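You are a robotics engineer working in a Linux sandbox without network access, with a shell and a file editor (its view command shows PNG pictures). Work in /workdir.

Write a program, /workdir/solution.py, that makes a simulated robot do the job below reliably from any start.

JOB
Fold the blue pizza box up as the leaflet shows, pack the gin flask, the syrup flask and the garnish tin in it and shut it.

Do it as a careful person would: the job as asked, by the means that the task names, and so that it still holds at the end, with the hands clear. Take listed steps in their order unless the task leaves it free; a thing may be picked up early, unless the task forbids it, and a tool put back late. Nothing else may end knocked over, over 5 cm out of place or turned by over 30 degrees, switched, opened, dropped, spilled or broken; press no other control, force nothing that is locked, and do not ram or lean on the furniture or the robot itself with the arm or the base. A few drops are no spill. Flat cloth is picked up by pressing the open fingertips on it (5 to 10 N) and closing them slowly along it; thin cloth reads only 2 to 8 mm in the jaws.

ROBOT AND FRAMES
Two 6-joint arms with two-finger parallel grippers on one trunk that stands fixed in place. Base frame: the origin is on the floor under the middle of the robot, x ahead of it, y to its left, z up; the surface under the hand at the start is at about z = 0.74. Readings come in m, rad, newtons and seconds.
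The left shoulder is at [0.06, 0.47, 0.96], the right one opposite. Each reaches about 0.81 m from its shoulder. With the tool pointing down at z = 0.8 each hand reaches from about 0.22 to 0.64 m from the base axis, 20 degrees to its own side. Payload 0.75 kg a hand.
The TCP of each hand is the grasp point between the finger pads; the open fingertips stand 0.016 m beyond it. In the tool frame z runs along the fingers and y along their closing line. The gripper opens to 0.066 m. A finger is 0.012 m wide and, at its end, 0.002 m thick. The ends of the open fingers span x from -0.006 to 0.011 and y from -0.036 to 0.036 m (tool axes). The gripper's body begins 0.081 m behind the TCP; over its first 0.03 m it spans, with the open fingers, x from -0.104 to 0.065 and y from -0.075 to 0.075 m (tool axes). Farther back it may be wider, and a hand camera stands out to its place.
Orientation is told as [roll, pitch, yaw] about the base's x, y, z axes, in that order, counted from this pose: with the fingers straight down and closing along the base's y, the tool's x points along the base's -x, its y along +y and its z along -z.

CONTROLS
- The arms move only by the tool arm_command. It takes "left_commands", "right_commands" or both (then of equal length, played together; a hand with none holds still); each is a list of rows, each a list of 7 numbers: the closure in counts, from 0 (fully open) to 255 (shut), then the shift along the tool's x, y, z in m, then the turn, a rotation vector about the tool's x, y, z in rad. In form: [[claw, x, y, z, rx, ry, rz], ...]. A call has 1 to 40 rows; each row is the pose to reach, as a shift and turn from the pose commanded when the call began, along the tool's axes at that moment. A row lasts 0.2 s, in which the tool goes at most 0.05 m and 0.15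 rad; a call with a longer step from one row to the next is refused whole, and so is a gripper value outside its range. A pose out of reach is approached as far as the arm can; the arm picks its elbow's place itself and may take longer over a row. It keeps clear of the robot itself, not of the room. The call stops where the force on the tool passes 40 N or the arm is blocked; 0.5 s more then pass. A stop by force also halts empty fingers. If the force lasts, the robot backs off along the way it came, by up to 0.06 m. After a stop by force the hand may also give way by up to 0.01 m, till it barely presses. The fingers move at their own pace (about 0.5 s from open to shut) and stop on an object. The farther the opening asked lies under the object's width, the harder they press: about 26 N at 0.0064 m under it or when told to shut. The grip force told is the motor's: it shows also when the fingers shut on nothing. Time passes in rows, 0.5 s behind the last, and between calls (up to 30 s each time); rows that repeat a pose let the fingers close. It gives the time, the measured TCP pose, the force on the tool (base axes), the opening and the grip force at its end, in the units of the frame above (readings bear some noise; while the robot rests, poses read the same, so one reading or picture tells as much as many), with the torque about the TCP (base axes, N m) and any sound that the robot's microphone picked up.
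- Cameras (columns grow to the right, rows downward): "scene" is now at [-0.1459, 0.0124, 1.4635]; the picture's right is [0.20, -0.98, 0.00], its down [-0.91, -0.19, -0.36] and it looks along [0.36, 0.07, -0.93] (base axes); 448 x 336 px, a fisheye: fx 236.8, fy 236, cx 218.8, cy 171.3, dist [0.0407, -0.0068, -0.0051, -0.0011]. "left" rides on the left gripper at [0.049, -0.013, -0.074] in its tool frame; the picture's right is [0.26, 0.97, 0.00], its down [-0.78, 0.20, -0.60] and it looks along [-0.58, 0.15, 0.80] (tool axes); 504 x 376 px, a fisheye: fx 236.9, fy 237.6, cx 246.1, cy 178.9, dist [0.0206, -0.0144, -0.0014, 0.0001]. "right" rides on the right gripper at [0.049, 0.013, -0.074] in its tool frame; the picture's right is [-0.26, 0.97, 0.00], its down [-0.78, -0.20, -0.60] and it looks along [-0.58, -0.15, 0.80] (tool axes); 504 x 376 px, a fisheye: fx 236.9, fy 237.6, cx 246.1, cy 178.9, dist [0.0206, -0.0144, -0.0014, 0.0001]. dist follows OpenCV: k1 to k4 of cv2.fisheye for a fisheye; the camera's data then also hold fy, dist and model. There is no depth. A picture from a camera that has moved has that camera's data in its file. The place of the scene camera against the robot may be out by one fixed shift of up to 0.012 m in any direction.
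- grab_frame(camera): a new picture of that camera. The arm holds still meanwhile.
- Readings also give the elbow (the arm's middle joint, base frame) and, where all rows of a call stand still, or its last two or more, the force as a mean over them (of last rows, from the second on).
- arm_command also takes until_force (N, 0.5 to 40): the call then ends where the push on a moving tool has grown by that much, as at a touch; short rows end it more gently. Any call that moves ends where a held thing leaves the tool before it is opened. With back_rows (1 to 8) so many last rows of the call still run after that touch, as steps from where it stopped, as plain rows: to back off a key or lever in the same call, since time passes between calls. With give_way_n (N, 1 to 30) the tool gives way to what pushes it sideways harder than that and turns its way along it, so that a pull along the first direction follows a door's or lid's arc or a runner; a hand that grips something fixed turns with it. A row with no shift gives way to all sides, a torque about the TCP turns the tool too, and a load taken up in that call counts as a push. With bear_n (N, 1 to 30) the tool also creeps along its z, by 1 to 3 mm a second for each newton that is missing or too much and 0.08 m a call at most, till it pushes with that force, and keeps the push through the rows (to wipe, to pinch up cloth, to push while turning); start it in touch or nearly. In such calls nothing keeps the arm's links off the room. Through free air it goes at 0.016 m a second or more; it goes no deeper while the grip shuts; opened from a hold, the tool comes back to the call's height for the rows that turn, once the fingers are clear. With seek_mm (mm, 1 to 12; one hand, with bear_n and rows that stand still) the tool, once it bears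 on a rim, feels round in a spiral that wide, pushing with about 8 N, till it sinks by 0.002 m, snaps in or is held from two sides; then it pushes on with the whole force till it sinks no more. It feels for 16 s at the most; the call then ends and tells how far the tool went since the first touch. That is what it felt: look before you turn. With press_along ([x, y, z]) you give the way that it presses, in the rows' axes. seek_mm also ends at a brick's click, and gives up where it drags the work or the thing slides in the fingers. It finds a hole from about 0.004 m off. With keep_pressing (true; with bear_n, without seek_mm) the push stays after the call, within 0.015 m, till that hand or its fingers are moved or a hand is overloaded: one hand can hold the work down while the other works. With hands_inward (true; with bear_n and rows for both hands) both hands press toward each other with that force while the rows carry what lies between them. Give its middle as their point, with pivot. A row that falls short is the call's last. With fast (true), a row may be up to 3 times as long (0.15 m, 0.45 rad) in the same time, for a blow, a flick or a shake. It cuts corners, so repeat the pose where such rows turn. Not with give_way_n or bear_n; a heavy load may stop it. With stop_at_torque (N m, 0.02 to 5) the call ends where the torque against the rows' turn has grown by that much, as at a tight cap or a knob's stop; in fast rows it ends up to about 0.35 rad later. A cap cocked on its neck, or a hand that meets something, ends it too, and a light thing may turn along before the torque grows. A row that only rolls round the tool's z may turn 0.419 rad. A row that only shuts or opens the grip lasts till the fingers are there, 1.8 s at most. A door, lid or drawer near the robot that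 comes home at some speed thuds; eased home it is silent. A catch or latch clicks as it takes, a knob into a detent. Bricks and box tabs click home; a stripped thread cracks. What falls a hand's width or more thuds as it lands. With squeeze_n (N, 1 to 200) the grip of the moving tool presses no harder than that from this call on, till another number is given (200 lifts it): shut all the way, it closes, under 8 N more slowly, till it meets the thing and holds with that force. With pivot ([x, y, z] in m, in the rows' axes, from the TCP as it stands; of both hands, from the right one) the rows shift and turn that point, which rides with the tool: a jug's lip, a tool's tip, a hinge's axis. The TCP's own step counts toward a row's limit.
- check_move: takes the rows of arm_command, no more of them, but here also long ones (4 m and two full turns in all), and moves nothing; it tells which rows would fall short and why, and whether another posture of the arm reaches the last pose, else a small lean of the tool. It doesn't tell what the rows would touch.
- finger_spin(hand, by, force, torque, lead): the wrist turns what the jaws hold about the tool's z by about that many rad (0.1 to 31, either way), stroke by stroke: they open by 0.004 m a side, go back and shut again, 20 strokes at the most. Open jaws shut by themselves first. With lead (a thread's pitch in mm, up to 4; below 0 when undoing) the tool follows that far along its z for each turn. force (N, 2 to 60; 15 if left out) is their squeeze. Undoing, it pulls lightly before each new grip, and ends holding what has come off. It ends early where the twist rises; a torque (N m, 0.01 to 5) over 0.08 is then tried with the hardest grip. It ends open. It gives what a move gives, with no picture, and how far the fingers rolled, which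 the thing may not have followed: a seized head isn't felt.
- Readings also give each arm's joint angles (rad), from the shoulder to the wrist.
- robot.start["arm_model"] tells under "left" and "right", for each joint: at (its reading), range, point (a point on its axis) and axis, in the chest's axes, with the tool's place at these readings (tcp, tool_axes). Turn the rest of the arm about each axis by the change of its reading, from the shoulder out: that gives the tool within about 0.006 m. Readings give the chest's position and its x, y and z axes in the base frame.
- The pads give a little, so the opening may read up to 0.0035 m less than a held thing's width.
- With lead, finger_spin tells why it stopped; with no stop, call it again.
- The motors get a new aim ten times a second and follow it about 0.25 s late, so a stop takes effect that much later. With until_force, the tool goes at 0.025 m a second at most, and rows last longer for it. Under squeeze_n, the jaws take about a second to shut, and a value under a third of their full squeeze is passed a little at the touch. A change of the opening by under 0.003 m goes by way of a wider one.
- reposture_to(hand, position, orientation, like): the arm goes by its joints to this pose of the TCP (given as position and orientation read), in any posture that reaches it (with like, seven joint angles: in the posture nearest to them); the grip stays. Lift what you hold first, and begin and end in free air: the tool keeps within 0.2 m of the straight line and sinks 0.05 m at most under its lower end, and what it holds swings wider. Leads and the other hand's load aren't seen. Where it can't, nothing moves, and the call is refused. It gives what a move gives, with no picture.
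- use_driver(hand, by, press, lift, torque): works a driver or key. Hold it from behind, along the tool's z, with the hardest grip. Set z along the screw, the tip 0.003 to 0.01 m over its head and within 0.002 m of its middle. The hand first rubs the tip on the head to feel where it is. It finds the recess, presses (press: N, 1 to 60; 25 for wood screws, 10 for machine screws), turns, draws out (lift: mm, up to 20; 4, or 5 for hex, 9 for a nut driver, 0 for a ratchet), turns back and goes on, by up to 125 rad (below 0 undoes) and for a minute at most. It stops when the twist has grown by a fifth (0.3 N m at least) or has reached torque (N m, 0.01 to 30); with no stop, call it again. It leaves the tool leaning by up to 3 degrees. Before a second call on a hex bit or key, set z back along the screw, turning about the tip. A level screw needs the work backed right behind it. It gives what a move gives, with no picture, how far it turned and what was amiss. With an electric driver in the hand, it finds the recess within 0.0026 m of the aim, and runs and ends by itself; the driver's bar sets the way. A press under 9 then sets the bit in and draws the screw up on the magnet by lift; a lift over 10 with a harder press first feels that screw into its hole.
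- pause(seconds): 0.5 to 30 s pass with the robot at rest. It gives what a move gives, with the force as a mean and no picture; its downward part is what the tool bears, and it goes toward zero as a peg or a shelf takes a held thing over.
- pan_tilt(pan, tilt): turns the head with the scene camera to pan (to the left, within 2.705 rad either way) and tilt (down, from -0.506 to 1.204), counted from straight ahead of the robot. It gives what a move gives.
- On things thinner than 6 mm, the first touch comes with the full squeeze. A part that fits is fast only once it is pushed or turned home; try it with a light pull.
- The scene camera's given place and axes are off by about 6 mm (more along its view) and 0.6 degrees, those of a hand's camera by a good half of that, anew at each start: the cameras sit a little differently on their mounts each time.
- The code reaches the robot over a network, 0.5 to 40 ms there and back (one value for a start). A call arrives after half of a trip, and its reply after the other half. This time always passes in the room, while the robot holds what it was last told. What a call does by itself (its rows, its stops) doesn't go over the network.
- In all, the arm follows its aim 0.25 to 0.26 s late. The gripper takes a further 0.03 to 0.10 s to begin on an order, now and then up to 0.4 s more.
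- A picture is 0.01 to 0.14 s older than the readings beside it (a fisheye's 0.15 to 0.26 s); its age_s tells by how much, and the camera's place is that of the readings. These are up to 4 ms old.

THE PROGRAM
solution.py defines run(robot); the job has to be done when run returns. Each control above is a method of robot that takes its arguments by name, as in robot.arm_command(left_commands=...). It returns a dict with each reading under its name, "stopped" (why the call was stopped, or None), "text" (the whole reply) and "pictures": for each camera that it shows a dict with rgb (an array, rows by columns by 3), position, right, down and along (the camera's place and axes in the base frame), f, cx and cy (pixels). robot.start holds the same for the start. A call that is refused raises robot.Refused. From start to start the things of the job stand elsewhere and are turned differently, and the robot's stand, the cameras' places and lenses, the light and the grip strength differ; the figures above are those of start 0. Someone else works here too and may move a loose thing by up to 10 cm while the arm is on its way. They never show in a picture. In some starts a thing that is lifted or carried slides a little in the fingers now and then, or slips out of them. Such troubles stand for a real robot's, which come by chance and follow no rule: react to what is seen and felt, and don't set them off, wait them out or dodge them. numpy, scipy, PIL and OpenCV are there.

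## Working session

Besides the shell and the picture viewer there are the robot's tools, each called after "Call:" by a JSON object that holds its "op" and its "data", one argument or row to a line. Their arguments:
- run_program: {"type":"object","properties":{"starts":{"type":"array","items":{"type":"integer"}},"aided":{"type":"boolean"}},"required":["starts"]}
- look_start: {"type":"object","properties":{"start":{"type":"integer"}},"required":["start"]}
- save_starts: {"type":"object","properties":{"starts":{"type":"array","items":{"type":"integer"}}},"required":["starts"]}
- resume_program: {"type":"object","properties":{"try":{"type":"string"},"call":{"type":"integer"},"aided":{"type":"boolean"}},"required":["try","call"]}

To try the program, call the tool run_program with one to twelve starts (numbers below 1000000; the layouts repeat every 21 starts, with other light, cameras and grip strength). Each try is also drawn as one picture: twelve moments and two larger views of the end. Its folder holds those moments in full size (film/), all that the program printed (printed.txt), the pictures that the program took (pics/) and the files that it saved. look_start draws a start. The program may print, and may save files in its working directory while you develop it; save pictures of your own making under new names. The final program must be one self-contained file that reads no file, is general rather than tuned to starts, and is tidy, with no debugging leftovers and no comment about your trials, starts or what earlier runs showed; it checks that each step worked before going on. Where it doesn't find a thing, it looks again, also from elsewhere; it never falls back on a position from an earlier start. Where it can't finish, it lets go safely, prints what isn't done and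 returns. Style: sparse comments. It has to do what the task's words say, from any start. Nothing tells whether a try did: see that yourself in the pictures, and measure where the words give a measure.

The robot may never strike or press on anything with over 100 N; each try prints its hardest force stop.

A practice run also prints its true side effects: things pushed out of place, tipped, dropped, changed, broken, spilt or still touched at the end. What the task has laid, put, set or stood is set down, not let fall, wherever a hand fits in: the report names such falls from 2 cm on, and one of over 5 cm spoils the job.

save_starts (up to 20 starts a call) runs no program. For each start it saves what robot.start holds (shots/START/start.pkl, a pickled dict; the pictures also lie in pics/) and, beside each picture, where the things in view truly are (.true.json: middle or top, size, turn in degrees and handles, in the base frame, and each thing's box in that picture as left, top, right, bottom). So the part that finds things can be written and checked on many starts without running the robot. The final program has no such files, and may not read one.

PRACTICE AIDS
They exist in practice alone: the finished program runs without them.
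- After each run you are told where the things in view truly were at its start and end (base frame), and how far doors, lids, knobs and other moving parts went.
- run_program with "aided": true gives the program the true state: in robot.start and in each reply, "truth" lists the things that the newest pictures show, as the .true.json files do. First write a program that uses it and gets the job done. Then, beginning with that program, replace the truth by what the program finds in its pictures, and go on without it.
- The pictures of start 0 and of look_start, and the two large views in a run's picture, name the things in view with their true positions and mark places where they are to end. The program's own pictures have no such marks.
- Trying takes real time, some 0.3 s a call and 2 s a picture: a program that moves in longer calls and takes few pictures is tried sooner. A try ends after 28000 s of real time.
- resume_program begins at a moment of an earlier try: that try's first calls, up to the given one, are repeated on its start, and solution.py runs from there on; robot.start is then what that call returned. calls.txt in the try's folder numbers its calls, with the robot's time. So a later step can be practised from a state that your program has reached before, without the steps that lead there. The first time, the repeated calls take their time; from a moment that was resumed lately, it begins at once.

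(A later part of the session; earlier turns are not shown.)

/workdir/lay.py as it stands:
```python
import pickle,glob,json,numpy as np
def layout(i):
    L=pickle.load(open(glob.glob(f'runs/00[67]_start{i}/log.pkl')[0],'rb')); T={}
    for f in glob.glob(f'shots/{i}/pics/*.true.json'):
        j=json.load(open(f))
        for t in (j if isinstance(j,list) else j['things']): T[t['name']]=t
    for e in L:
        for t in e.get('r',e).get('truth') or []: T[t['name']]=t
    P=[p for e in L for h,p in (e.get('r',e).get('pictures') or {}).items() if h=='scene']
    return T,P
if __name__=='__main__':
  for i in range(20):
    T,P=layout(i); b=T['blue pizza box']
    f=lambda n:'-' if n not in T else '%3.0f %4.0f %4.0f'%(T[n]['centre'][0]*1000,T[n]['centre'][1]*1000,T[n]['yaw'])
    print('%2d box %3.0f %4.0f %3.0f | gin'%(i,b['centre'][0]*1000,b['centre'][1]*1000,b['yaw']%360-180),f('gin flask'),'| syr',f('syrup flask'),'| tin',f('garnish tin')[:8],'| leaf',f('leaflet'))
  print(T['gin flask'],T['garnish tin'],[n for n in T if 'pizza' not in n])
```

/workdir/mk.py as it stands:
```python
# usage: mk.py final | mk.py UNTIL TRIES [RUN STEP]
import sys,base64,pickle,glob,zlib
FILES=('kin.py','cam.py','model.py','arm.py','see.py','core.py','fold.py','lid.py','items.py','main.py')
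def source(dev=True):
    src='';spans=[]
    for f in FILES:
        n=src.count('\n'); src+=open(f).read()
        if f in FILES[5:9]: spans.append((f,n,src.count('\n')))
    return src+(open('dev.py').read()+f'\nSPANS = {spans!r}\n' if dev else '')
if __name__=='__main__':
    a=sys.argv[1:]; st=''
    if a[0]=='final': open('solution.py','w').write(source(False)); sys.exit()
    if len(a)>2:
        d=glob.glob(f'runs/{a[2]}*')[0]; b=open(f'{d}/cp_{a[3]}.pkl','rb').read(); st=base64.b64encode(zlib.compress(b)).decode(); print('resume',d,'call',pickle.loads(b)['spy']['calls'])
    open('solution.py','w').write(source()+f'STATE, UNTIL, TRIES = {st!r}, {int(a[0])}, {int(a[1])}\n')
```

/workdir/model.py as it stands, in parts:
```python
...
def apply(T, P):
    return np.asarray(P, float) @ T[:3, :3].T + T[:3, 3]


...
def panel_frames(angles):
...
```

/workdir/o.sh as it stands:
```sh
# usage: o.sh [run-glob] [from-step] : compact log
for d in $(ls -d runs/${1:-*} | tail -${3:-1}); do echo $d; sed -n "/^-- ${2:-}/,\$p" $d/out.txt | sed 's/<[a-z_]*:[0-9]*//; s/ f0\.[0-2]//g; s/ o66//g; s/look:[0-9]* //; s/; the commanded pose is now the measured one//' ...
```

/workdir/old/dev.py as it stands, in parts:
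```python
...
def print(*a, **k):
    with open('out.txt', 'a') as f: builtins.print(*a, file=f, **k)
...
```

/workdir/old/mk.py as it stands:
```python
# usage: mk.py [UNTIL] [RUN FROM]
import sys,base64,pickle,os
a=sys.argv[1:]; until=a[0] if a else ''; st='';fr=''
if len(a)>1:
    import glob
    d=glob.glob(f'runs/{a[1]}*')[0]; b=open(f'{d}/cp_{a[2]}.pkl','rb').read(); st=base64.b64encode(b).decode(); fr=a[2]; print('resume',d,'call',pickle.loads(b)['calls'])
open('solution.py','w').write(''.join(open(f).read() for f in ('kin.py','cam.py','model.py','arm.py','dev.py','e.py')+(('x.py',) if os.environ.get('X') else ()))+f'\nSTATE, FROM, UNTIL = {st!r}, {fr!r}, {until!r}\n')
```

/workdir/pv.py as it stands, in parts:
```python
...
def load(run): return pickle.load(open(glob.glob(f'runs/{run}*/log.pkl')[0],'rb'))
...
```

```bash
cd /workdir; grep -n -A28 'def flatten' e069.py; sh o.sh '072_start17' 13 | grep -Ev 'set_down:82|carry:58' | cut -c1-150
```

```text
257:def flatten(g):
258-    a = g.right; a.spot = np.array([0.0035, -0.033, 0.016])
259-    B = g.trueB; F = B @ panel_frames(lid_angles(g))['lid']
260-    def P(s, z, w, tilt=0):
261-        return F @ hand([0, -330.8 + s, z], frame_of([0, -sin(tilt), cos(tilt)], [0, cos(tilt), sin(tilt)]), -w / 2)
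262-    a.go(P(-50, -15, 66, 20), opening=OPEN, clear=0.24); a.settle(P(-30, -15, 66, 20)); a.look()
263-    a.move(P(10, -15, 66, 20), P(10, 3, 66, 20), step=0.01); a.look(); g.tell('under', a)
264-    a.spot[1] = -0.017
265-    a.move(P(3, 3, 48, 20), P(3, 3, 34, 20), opening=[0.048, 0.034], step=0.005, hold=2); a.look(); g.tell('narrow', a)
266-    for s, tilt in ((20, 15), (35, 8), (50, 3)):
267-        a.move(P(s, 3, 34, tilt), step=0.005, push=F[:3, 1] * 5); a.look(); g.tell(s, a)
268-    a.spot[1] = -0.005
269-    a.move(P(50, 3, 26), P(50, 3, 18), P(50, 3, 10), opening=[0.026, 0.018, 0.008], step=0.004, hold=2); a.look(); g.frame('scene'); g.tell('flat', a)
270-    g.pause(10); a.spot[1] = -0.033
271-    a.move(P(50, -5, 66), opening=OPEN, step=0.008, hold=2); a.look(); g.frame('scene'); g.tell('open', a)
272-    a.move(P(-30, -8, 66), step=0.02); a.look(); g.frame('scene'); g.tell('rest', a)
273-def frame_of(y, z):
274-    y = np.array(y, float) / np.linalg.norm(y); z = np.array(z, float); z = z - y * (z @ y); z /= np.linalg.norm(z)
275-    return np.c_[np.cross(y, z), y, z]
276-def lid_at(t):
277-    bend = min(6, max(0, t - 36) / 7)
278-    return panel_frames({'back': D(min(90, t - bend)), 'lid': D(max(bend, t - 90))})['lid']
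279-def corner(B, t, x, off=0, s=1, deep=27):
280-    F = lid_at(t); e = np.interp(t, (36, 90, 120, 180), (5, 15, 32, 50)) if s > 0 else 92
281-    R = frame_of(F[:3, :3] @ [-math.sqrt(66 ** 2 - deep ** 2), 0, -deep * s], [0, cos(e), -sin(e)])
282-    return B @ hand(apply(F, np.array([s * (x - 60), -267.6 + 20 * (s < 0), -off - 1]) / 1000) * 1000, R, 33 * s)
283-def total(g):
284-    g.frame('scene'); return math.degrees(g.true['lid']) + 90
285-def lift(g):
runs/072_start17
-- 13 set the flap: call 432 t 823
#433 hold:15 l[4 97 29] o8 f33.1
#434 hold:16 l[5 98 29] o8 f33.1
#435 hold:17 l[5 98 29] o8 f32.5
#436 flatten_flap:110 r[-7 -316 178]
#437 flatten_flap:111 r[-7 -302 163]
#439 back=34
   see #439 99/104 odd5 local[-8 -2 5] world[-2 1] -1 s+:95(89)
#440 flatten_flap:113 r[-8 -264 158]
#441 flatten_flap:116 r[-12 -269 160] o34 back=36
#442 flatten_flap:117 r[-8 -235 133] o34 f1.7 lid=11 flap=135
#443 flatten_flap:119 r[-9 -237 129] o8 f5.5 lid=8 flap=172
#445 flatten_flap:122 r[-6 -242 126] flap=104
#446 flatten_flap:123 r[-9 -318 189]
   see #448 166/167 odd2 local[-5 -1 1] world[-2 0] -0 flap:102(104)
-- 14 pack the garnish tin: call 448 t 857
#449 release:22 l[4 97 28] o30
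#450 release:23 l[3 96 89] o30
#452 carry:54 l[87 224 91]
   items #454 spot:36 syr[-4 5 -6] gin[1 3 -1] gar[0 4 0]
   item gar[-2 5 0]
#457 carry:59 l[97 205 10]
#458 carry:60 l[98 203 11] o46 f33.3 gar=456,164,-33,0,12
#459 carry:63 l[99 204 55] o46 f32.9 gar=457,166,-33,0,57
#460 carry:64 l[-14 -29 82] o46 f32.8 gar=344,-71,-33,1,86
   see #462 80/110 odd6 local[5 4 -3] world[1 2] -1 
#465 set_down:83 l[6 -48 11] o46 f33.0 gar=364,-90,-34,2,16
#466 set_down:84 l[6 -48 11] o54
#467 set_down:85 l[-12 -23 88]
   items #469 spot:36 gar[3 3 0]
   item gar[3 6 0]
-- 15 pack the gin flask: call 469 t 889
#470 carry:54 l[3 190 90]
   items #472 spot:36 gin[1 6 -1] syr[-10 5 -6]
   item gin[2 4 -1]
#477 carry:59 l[19 184 11]
#478 carry:60 l[20 184 11] o39 f32.8
#479 carry:63 l[17 185 52] o39 f33.3 gin=380,140,-119,0,52
#480 carry:64 l[32 39 88] o39 f32.4 gin=390,-9,-179,1,89
   see #482 103/102 odd2 local[3 3 -3] world[2 3] -1 
#485 set_down:83 l[36 30 13] o39 f32.9 gin=394,-18,-179,2,15
#486 set_down:84 l[36 31 13] o46
#487 set_down:85 l[34 47 92]
   items #489 spot:36 gin[4 2 -2] gar[3 9 0]
   item gin[2 1 -2]
-- 16 pack the syrup flask: call 489 t 914
#490 carry:54 l[154 152 82]
   items #492 spot:36 syr[2 5 -6]
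   item syr[-4 7 -1]
#497 carry:59 l[177 150 10]
#498 carry:60 l[178 149 10] o40 f33.3
#499 carry:63 l[176 150 48] o39 f32.0 syr=526,115,76,0,48
#500 carry:64 l[-28 37 83] o39 f32.1 syr=330,2,1,2,86
   see #502 87/87 odd2 local[2 3 -3] world[2 3] -1 
#507 set_down:83 l[-28 14 12] o39 f32.4 syr=330,-21,1,2,15
#508 set_down:84 l[-28 14 12] o46
#509 set_down:85 l[-28 44 92]
   items #511 spot:36 syr[1 7 -1] gin[4 2 -2] gar[0 9 0]
   item syr[1 4 -3]
-- 17 shut the lid: call 511 t 944
#512 shut:152 l[31 151 86]
#513 shut:153 l[31 125 57]
#514 shut:153 l[30 127 49]
   see #516 154/157 odd3 local[-2 -1 -1] world[-1 1] -1 
#517 shut:155 l[23 104 34] back=34 inner=99 box=362,-44,1,0 gin=393,-23,-178,0,14 syr=330,-27,1,0,14 gar=365,-96,-34,0,15
#518 shut:156 l[24 103 34]
#519 shut:159 r[49 -326 116]
#520 shut:161 r[49 -228 106]
#521 shut:163 r[57 -22 144] back=90 e+-=90 lid=40
#523 shut:165 l[23 145 90]
#524 shut:168 l[-62 21 223]
#525 shut:169 l[-63 -38 223]
   see #527 144/147 odd5 local[4 5 -5] world[1 6] -1 back:90(90) lid:40(41)
#528 shut:174 l[-54 -30 147]
#529 shut:174 l[-59 -28 142]
#530 shut:174 l[-59 -29 150]
#531 shut:174 l[-57 -28 148]
#532 shut:175 l[-58 -29 128] lid=42
#533 shut:181 l[-41 -30 128] r[43 -21 139] w-=60
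#534 shut:182 l[-15 -35 130] r[17 -24 143] lid=40 w+=112 w-=115 box=362,-41,2,0 gin=393,-20,-177,0,14
#535 shut:183 l[-13 -19 113] f0.5 r[17 -6 123] back=88 lid=56 w-=120 gar=366,-93,-32,0,15
#536 shut:184 l[-40 -17 112] r[43 -7 125] back=90 lid=54 w+=90 w-=88 syr=332,-25,4,0,14 gar=369,-93,-32,0,15
#537 shut:185 l[-44 -16 191]
#538 shut:187 l[-24 172 134]
   see #540 167/165 odd4 local[1 1 -3] world[-3 1] -2 back:90(90) lid:54(54) w+:92(90) w-:88(88)
#541 shut:189 r[45 15 70] lid=82
#542 shut:190 r[47 19 51] f0.4 lid=92 w+=88
#544 shut:192 r[47 19 129]
   see #546 163/161 odd7 local[1 1 -4] world[-4 1] -2 back:97(90) lid:83(92)
-- DONE t 1032
END back=90 e+-=90 lid=92 e--=86 w+=88 s+=91 w-=88 s-=90 flap=103 front=90 e-+=90 top=80 inner=99 e++=90
```

```bash
cd /workdir && cat pv.py; python3 pv.py 072_start8 1.2 3 13 70 79 82 91
```

```text
# usage: pv.py RUN scale cols call... : logged pictures with fit (yellow) / prior (magenta); suffix n = no overlay
import sys,glob,pickle,zlib
from mk import source
exec(source(False)+open('draw.py').read())
def load(run): return pickle.load(open(glob.glob(f'runs/{run}*/log.pkl')[0],'rb'))
def cam_of(e):
    c=Cam.__new__(Cam); vars(c).update(e['cam']); c.rgb=cv2.imdecode(c.rgb,1); c.view=np.frombuffer(zlib.decompress(c.view),np.uint8).reshape(c.rgb.shape[:2]).astype(np.float32); return c
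fr=lambda B,a:{k:B@F for k,F in panel_frames(a).items()}
if __name__=='__main__':
    K=float(sys.argv[2]); ims=[]
    for n in sys.argv[4:]:
        run,_,n=n.rpartition(':'); L=load(run or sys.argv[1])
        e=[e for e in L if e['call']==int(n.rstrip('n'))][-1]; c=cam_of(e); rot=c.rgb.shape[1]==504
        if n[-1]=='n': im=overlay(c,BOX,None,None,K,n,rot)
        elif 'args' in e:
            A=e['args']; im=overlay(c,BOX,e['fit'] and fr(*e['fit']),None,K,n,rot,None if e['fit'] else fr(A['places'][0],{**A['angles'],**A['options'][0]}))
        else:
            its=dict([e['item']]) if 'item' in e else e['items']; P=[];F={}
            for k,T in its.items():
                for p in SOLIDS[k.split()[1]]: q=Prism.__new__(Prism); vars(q).update(vars(p),part=k); P.append(q); F[k]=T
            im=overlay(c,P,F or None,None,K,n,rot)
        ims.append(im)
    sheet(ims,int(sys.argv[3]))
```

View /workdir/v/a.png

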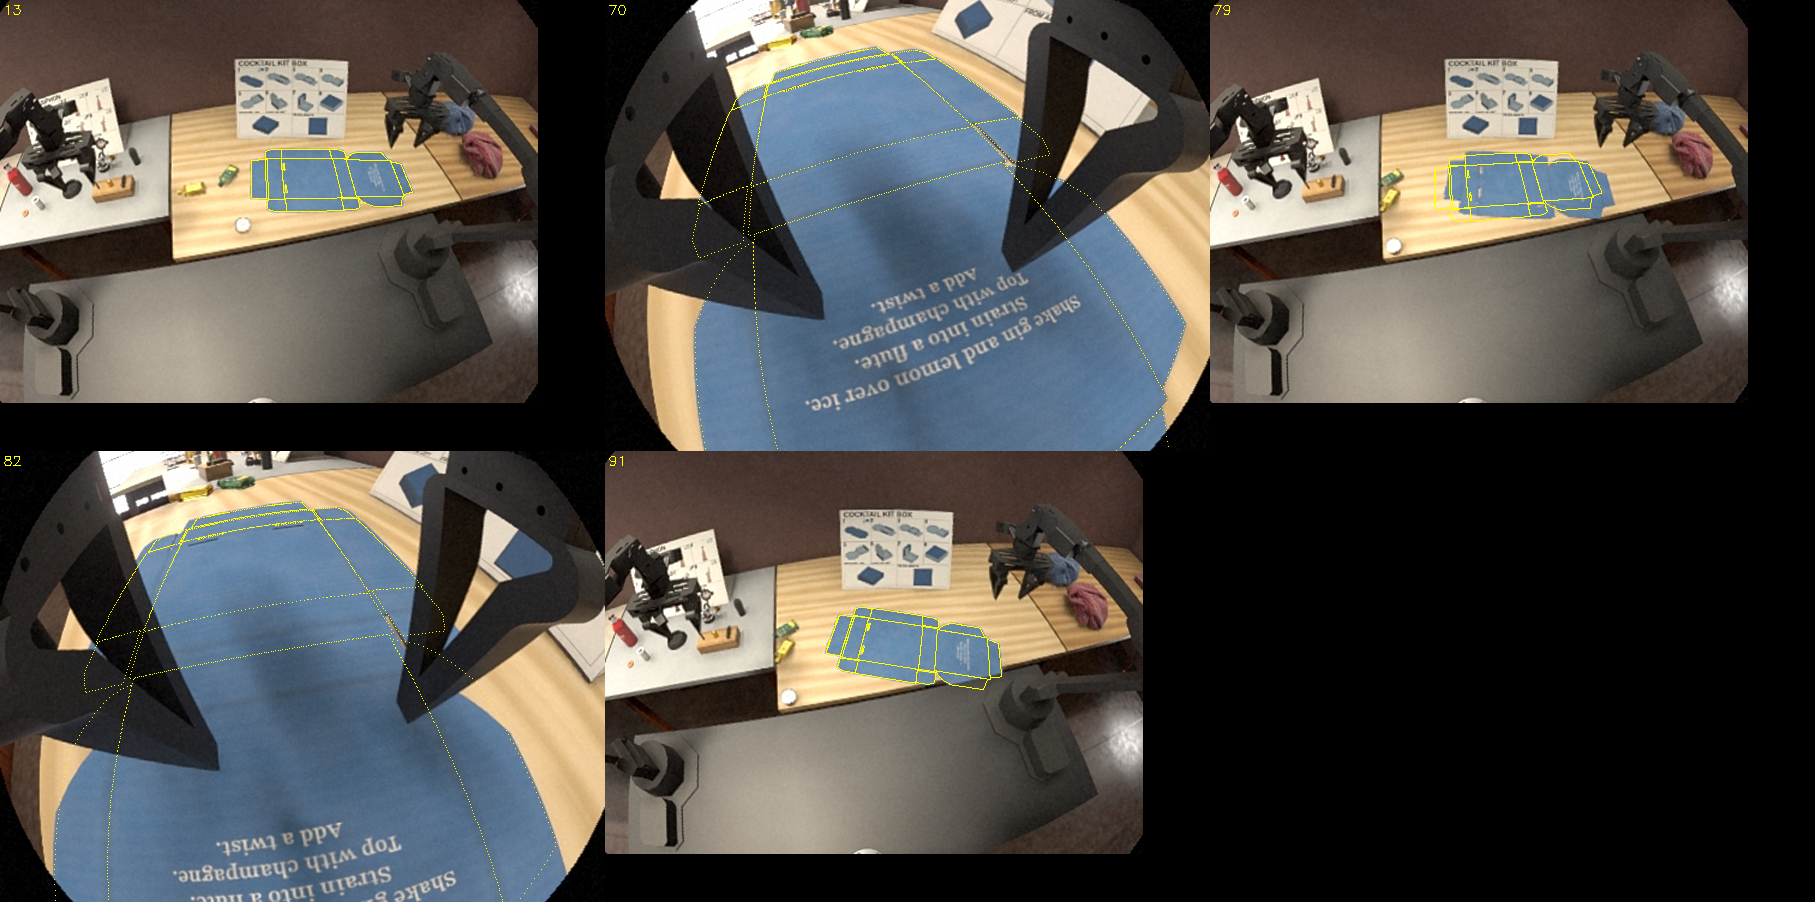

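```bash
cd /workdir && sed -n '/^#67/,$p' runs/072_start8/out.txt | cut -c1-170; python3 lay.py | cut -c1-200
```

```text
#67 park:49<make_room:133 l[-296 534 347] o66 f0.1
#68 press:22<drag:55 r[-8 -235 40] o66 f0.0
   see #70 look:85<press:23 120/120 odd9 local[0 -1 1] world[-3 2] 1 
#71 press:24<drag:55 r[-1 -240 22] o66 f0.0
#72 press:25<drag:55 r[0 -240 14] o66 f0.0
#73 press:26<drag:55 r[0 -240 3] o66 f0.0
#74 press:27<drag:55 r[1 -240 3] o66 f0.1
#75 press:28<drag:55 r[1 -240 3] o66 f0.0
#76 drag:57 r[-90 -153 3] o66 f0.2 box=446,-256,-16,0
#77 drag:60 r[-89 -152 37] o66 f0.0
#78 park:49<drag:61 r[-147 -213 330] o66 f0.1
   see #79 watch:97<drag:62 71/146 odd7 local[-13 32 0] world[0 45] 9 
#80 press:22<drag:55 r[24 -193 40] o66 f0.0
   see #82 look:85<press:23 91/112 odd12 local[13 37 0] world[-7 43] 7 
#83 press:24<drag:55 r[4 -204 20] o66 f0.1
#84 press:25<drag:55 r[3 -204 13] o66 f0.0
#85 press:26<drag:55 r[2 -204 3] o66 f0.1
#86 press:27<drag:55 r[2 -204 3] o66 f0.0
#87 press:28<drag:55 r[3 -204 3] o66 f0.1
#88 drag:57 r[-14 -193 4] o66 f0.0 box=416,-211,-23,0
#89 drag:60 r[-15 -191 35] o66 f0.1
#90 park:49<drag:61 r[-76 -258 328] o66 f0.1
   see #91 watch:97<drag:62 146/155 odd3 local[-4 3 0] world[-3 4] 0 
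GAVE UP lay the blank ready tries
END s-=0 e-+=0 front=0 top=-0 e--=0 back=-0 inner=0 s+=0 e++=0 e+-=0 w-=0 lid=0 flap=0 w+=0
 0 box 417 -132 -37 | gin 437  146   98 | syr 529  156 -178 | tin 310  158 | leaf -
 1 box 417 -133  17 | gin 307  113   31 | syr 411  203 -164 | tin 555  180 | leaf -
 2 box 329 -241  -8 | gin 393  144  102 | syr 372   36   99 | tin 528   18 | leaf -
 3 box 352 -120  -6 | gin 299  174   25 | syr 469  218 -167 | tin 309  311 | leaf 643 -186  -92
 4 box 473 -176  19 | gin 304  150 -132 | syr 417   61  -45 | tin 536  184 | leaf -
 5 box 405 -280 -21 | gin 436   19   70 | syr 577   44 -108 | tin 573  -47 | leaf -
 6 box 345 -154  29 | gin 403  104  162 | syr 566  -17 -108 | tin 490  144 | leaf -
 7 box 445  -97  13 | gin 304  135  140 | syr 336  238   76 | tin 448  203 | leaf -
 8 box 457 -306 -10 | gin 511  -29   49 | syr 479   99    2 | tin 308  -48 | leaf -
 9 box 389 -175 -22 | gin 474  203 -139 | syr 467   75    1 | tin 337  147 | leaf -
10 box 330 -143  -5 | gin 379  106   73 | syr 369  230   65 | tin 486  151 | leaf -
11 box 444 -298  -3 | gin 377   82   84 | syr 424  -12  -96 | tin 594   79 | leaf -
12 box 321 -162 -10 | gin 354  230   14 | syr 596  126   80 | tin 452  112 | leaf -
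13 box 391 -181 -14 | gin 504   51   31 | syr 320  194  -33 | tin 415  150 | leaf -
14 box 260 -151   1 | gin 426  145  151 | syr 318  132 -113 | tin 373  241 | leaf 653 -206 -100
15 box 363 -332  -6 | gin 411  114  103 | syr 588  -61 -165 | tin 412  -70 | leaf -
16 box 457 -233   0 | gin 314  -10  -29 | syr 356  116   93 | tin 570  121 | leaf -
17 box 370 -305  29 | gin 338  -16 -109 | syr 527  112   76 | tin 449   31 | leaf 734 -270  -95
18 box 359 -283 -37 | gin 335  -41   72 | syr 375  103  160 | tin 591  -45 | leaf 721 -311  -97
19 box 441 -203  12 | gin 455  112 -111 | syr 427  247 -171 | tin 605  120 | leaf -
{'name': 'gin flask', 'centre': [0.455, 0.112, 0.751], 'size': [0.04, 0.093, 0.022], 'yaw': -111.0, 'tilt': 0, 'foot_top_z': [0.74, 0.762]} {'name': 'garnish tin', 'centre': [0.605, 0.12, 0.752], 'siz
```

```bash
cd /workdir && cat > t3.py <<'EOF'
from pv import *
np.set_printoptions(suppress=True,precision=1,linewidth=200)
for run in sys.argv[1:]:
    for e in load(run):
        if e.get('fit') and any(k in e['where'] for k in('flatten','fold_flap','fold_wing','fold_back')):
            B,a=e['fit']; t=e['true']; P=[0,-0.3308,0]
            Ft=e['trueB']@panel_frames(t)['lid']; Ff=B@panel_frames(a)['lid']
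            print(run,e['call'],e['where'][-16:],'back %.1f(%.1f) lid %.1f(%.1f) flap %.0f(%.0f)'%(a['back'],t['back'],a['lid'],t['lid'],a['flap'],t['flap']),'end err in lid frame',(apply(np.linalg.inv(Ft)@Ff,P)-P)*1000)
EOF
python3 t3.py 072_start3 072_start12 072_start17; python3 pv.py 072_start3 1 3 348 364 373n 072_start12:424 072_start17:439 072_start17:448
```

```text
072_start3 292 :85<fold_back:54 back 34.3(37.0) lid 1.2(-0.6) flap 0(0) end err in lid frame [10.7  2.9 -3.6]
072_start3 293 :97<fold_back:55 back 33.7(37.0) lid 1.2(-0.6) flap 0(0) end err in lid frame [-1.4 -0.8 -8.2]
072_start3 303 :85<fold_wing:69 back 34.0(35.1) lid -0.4(-1.1) flap 0(0) end err in lid frame [ 3.5 -0.2 -3. ]
072_start3 316 :85<fold_wing:79 back 33.4(34.7) lid -1.1(-1.7) flap 0(-1) end err in lid frame [ 2.9  4.4 -3.7]
072_start3 325 :85<fold_wing:69 back 33.7(34.7) lid -1.9(-1.7) flap 0(-1) end err in lid frame [ 1.3 -6.1  0.2]
072_start3 338 :85<fold_wing:79 back 33.2(34.2) lid -1.1(-1.1) flap 0(-2) end err in lid frame [ 5.8 -4.8 -1.6]
072_start3 348 :85<fold_flap:90 back 33.6(34.3) lid -1.3(-1.2) flap 0(-2) end err in lid frame [ 5.8 -2.5 -1.8]
072_start3 356 :97<fold_flap:99 back 32.3(33.3) lid -0.8(-0.9) flap 75(72) end err in lid frame [-4.4 -0.9 -4.5]
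072_start3 364 flatten_flap:112 back 32.2(33.3) lid -0.1(-1.0) flap 72(72) end err in lid frame [ 6.2 -2.7 -4.9]
072_start12 360 :85<fold_back:54 back 33.0(34.8) lid 0.6(-0.7) flap 0(0) end err in lid frame [-14.6   4.1  -7.8]
072_start12 361 :97<fold_back:55 back 32.5(34.8) lid 0.2(-0.7) flap 0(0) end err in lid frame [ 3.7 -1.  -7.5]
072_start12 371 :85<fold_wing:69 back 33.1(33.4) lid -0.3(-1.2) flap 0(0) end err in lid frame [-5.5 -9.5 -1.4]
072_start12 382 :85<fold_wing:79 back 33.1(33.4) lid -0.5(-2.5) flap 0(-2) end err in lid frame [-7.8 -2.2  2. ]
072_start12 390 :85<fold_wing:69 back 32.5(33.4) lid -1.5(-2.4) flap 0(-2) end err in lid frame [-10.7   9.7  -2.4]
072_start12 400 :85<fold_wing:79 back 32.1(33.4) lid -1.1(-1.9) flap 0(-2) end err in lid frame [-10.2   3.6  -9.4]
072_start12 409 :85<fold_flap:90 back 33.3(33.8) lid -0.9(-1.8) flap 0(-2) end err in lid frame [-20.4  -5.4  -5.1]
072_start12 417 :97<fold_flap:99 back 30.7(25.6) lid -0.7(-0.8) flap 74(76) end err in lid frame [ 3.3 -0.3 20.4]
072_start12 424 flatten_flap:112 back 30.1(25.6) lid -1.5(-1.1) flap 74(76) end err in lid frame [ 1.3 -1.6 16.2]
072_start12 434 flatten_flap:124 back 30.1(32.2) lid -1.3(-4.9) flap 76(103) end err in lid frame [-15.3  -4.3  -0.8]
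072_start17 371 :85<fold_back:54 back 0.1(35.4) lid 0.0(8.6) flap 0(-1) end err in lid frame [  -8.    73.  -148.4]
072_start17 372 :97<fold_back:55 back 38.6(35.4) lid 2.6(8.6) flap 0(-1) end err in lid frame [ 1.  -0.3 -6.4]
072_start17 382 :85<fold_wing:69 back 38.6(35.4) lid 4.0(8.1) flap 0(-1) end err in lid frame [-1.9 -5.4  0.4]
072_start17 393 :85<fold_wing:79 back 37.1(35.5) lid 5.4(7.7) flap 0(-2) end err in lid frame [-0.9  0.7 -1.2]
072_start17 403 :85<fold_wing:69 back 36.5(35.2) lid 5.9(7.6) flap 0(-2) end err in lid frame [-1.7  4.5  2.6]
072_start17 414 :85<fold_wing:79 back 35.1(34.3) lid 6.6(7.2) flap 0(-2) end err in lid frame [-5.6  1.8  1.3]
072_start17 424 :85<fold_flap:90 back 35.8(34.2) lid 5.7(7.2) flap 0(-2) end err in lid frame [-5.5 -1.5  3.9]
072_start17 432 :97<fold_flap:99 back 35.4(32.4) lid 7.3(8.5) flap 74(72) end err in lid frame [-0.2 -0.9  7.9]
072_start17 439 flatten_flap:112 back 36.0(33.7) lid 6.2(8.4) flap 73(72) end err in lid frame [-8.  -4.7  7.4]
072_start17 448 flatten_flap:124 back 36.2(35.2) lid 6.9(7.7) flap 102(104) end err in lid frame [-5.7 -1.1  1.1]
```

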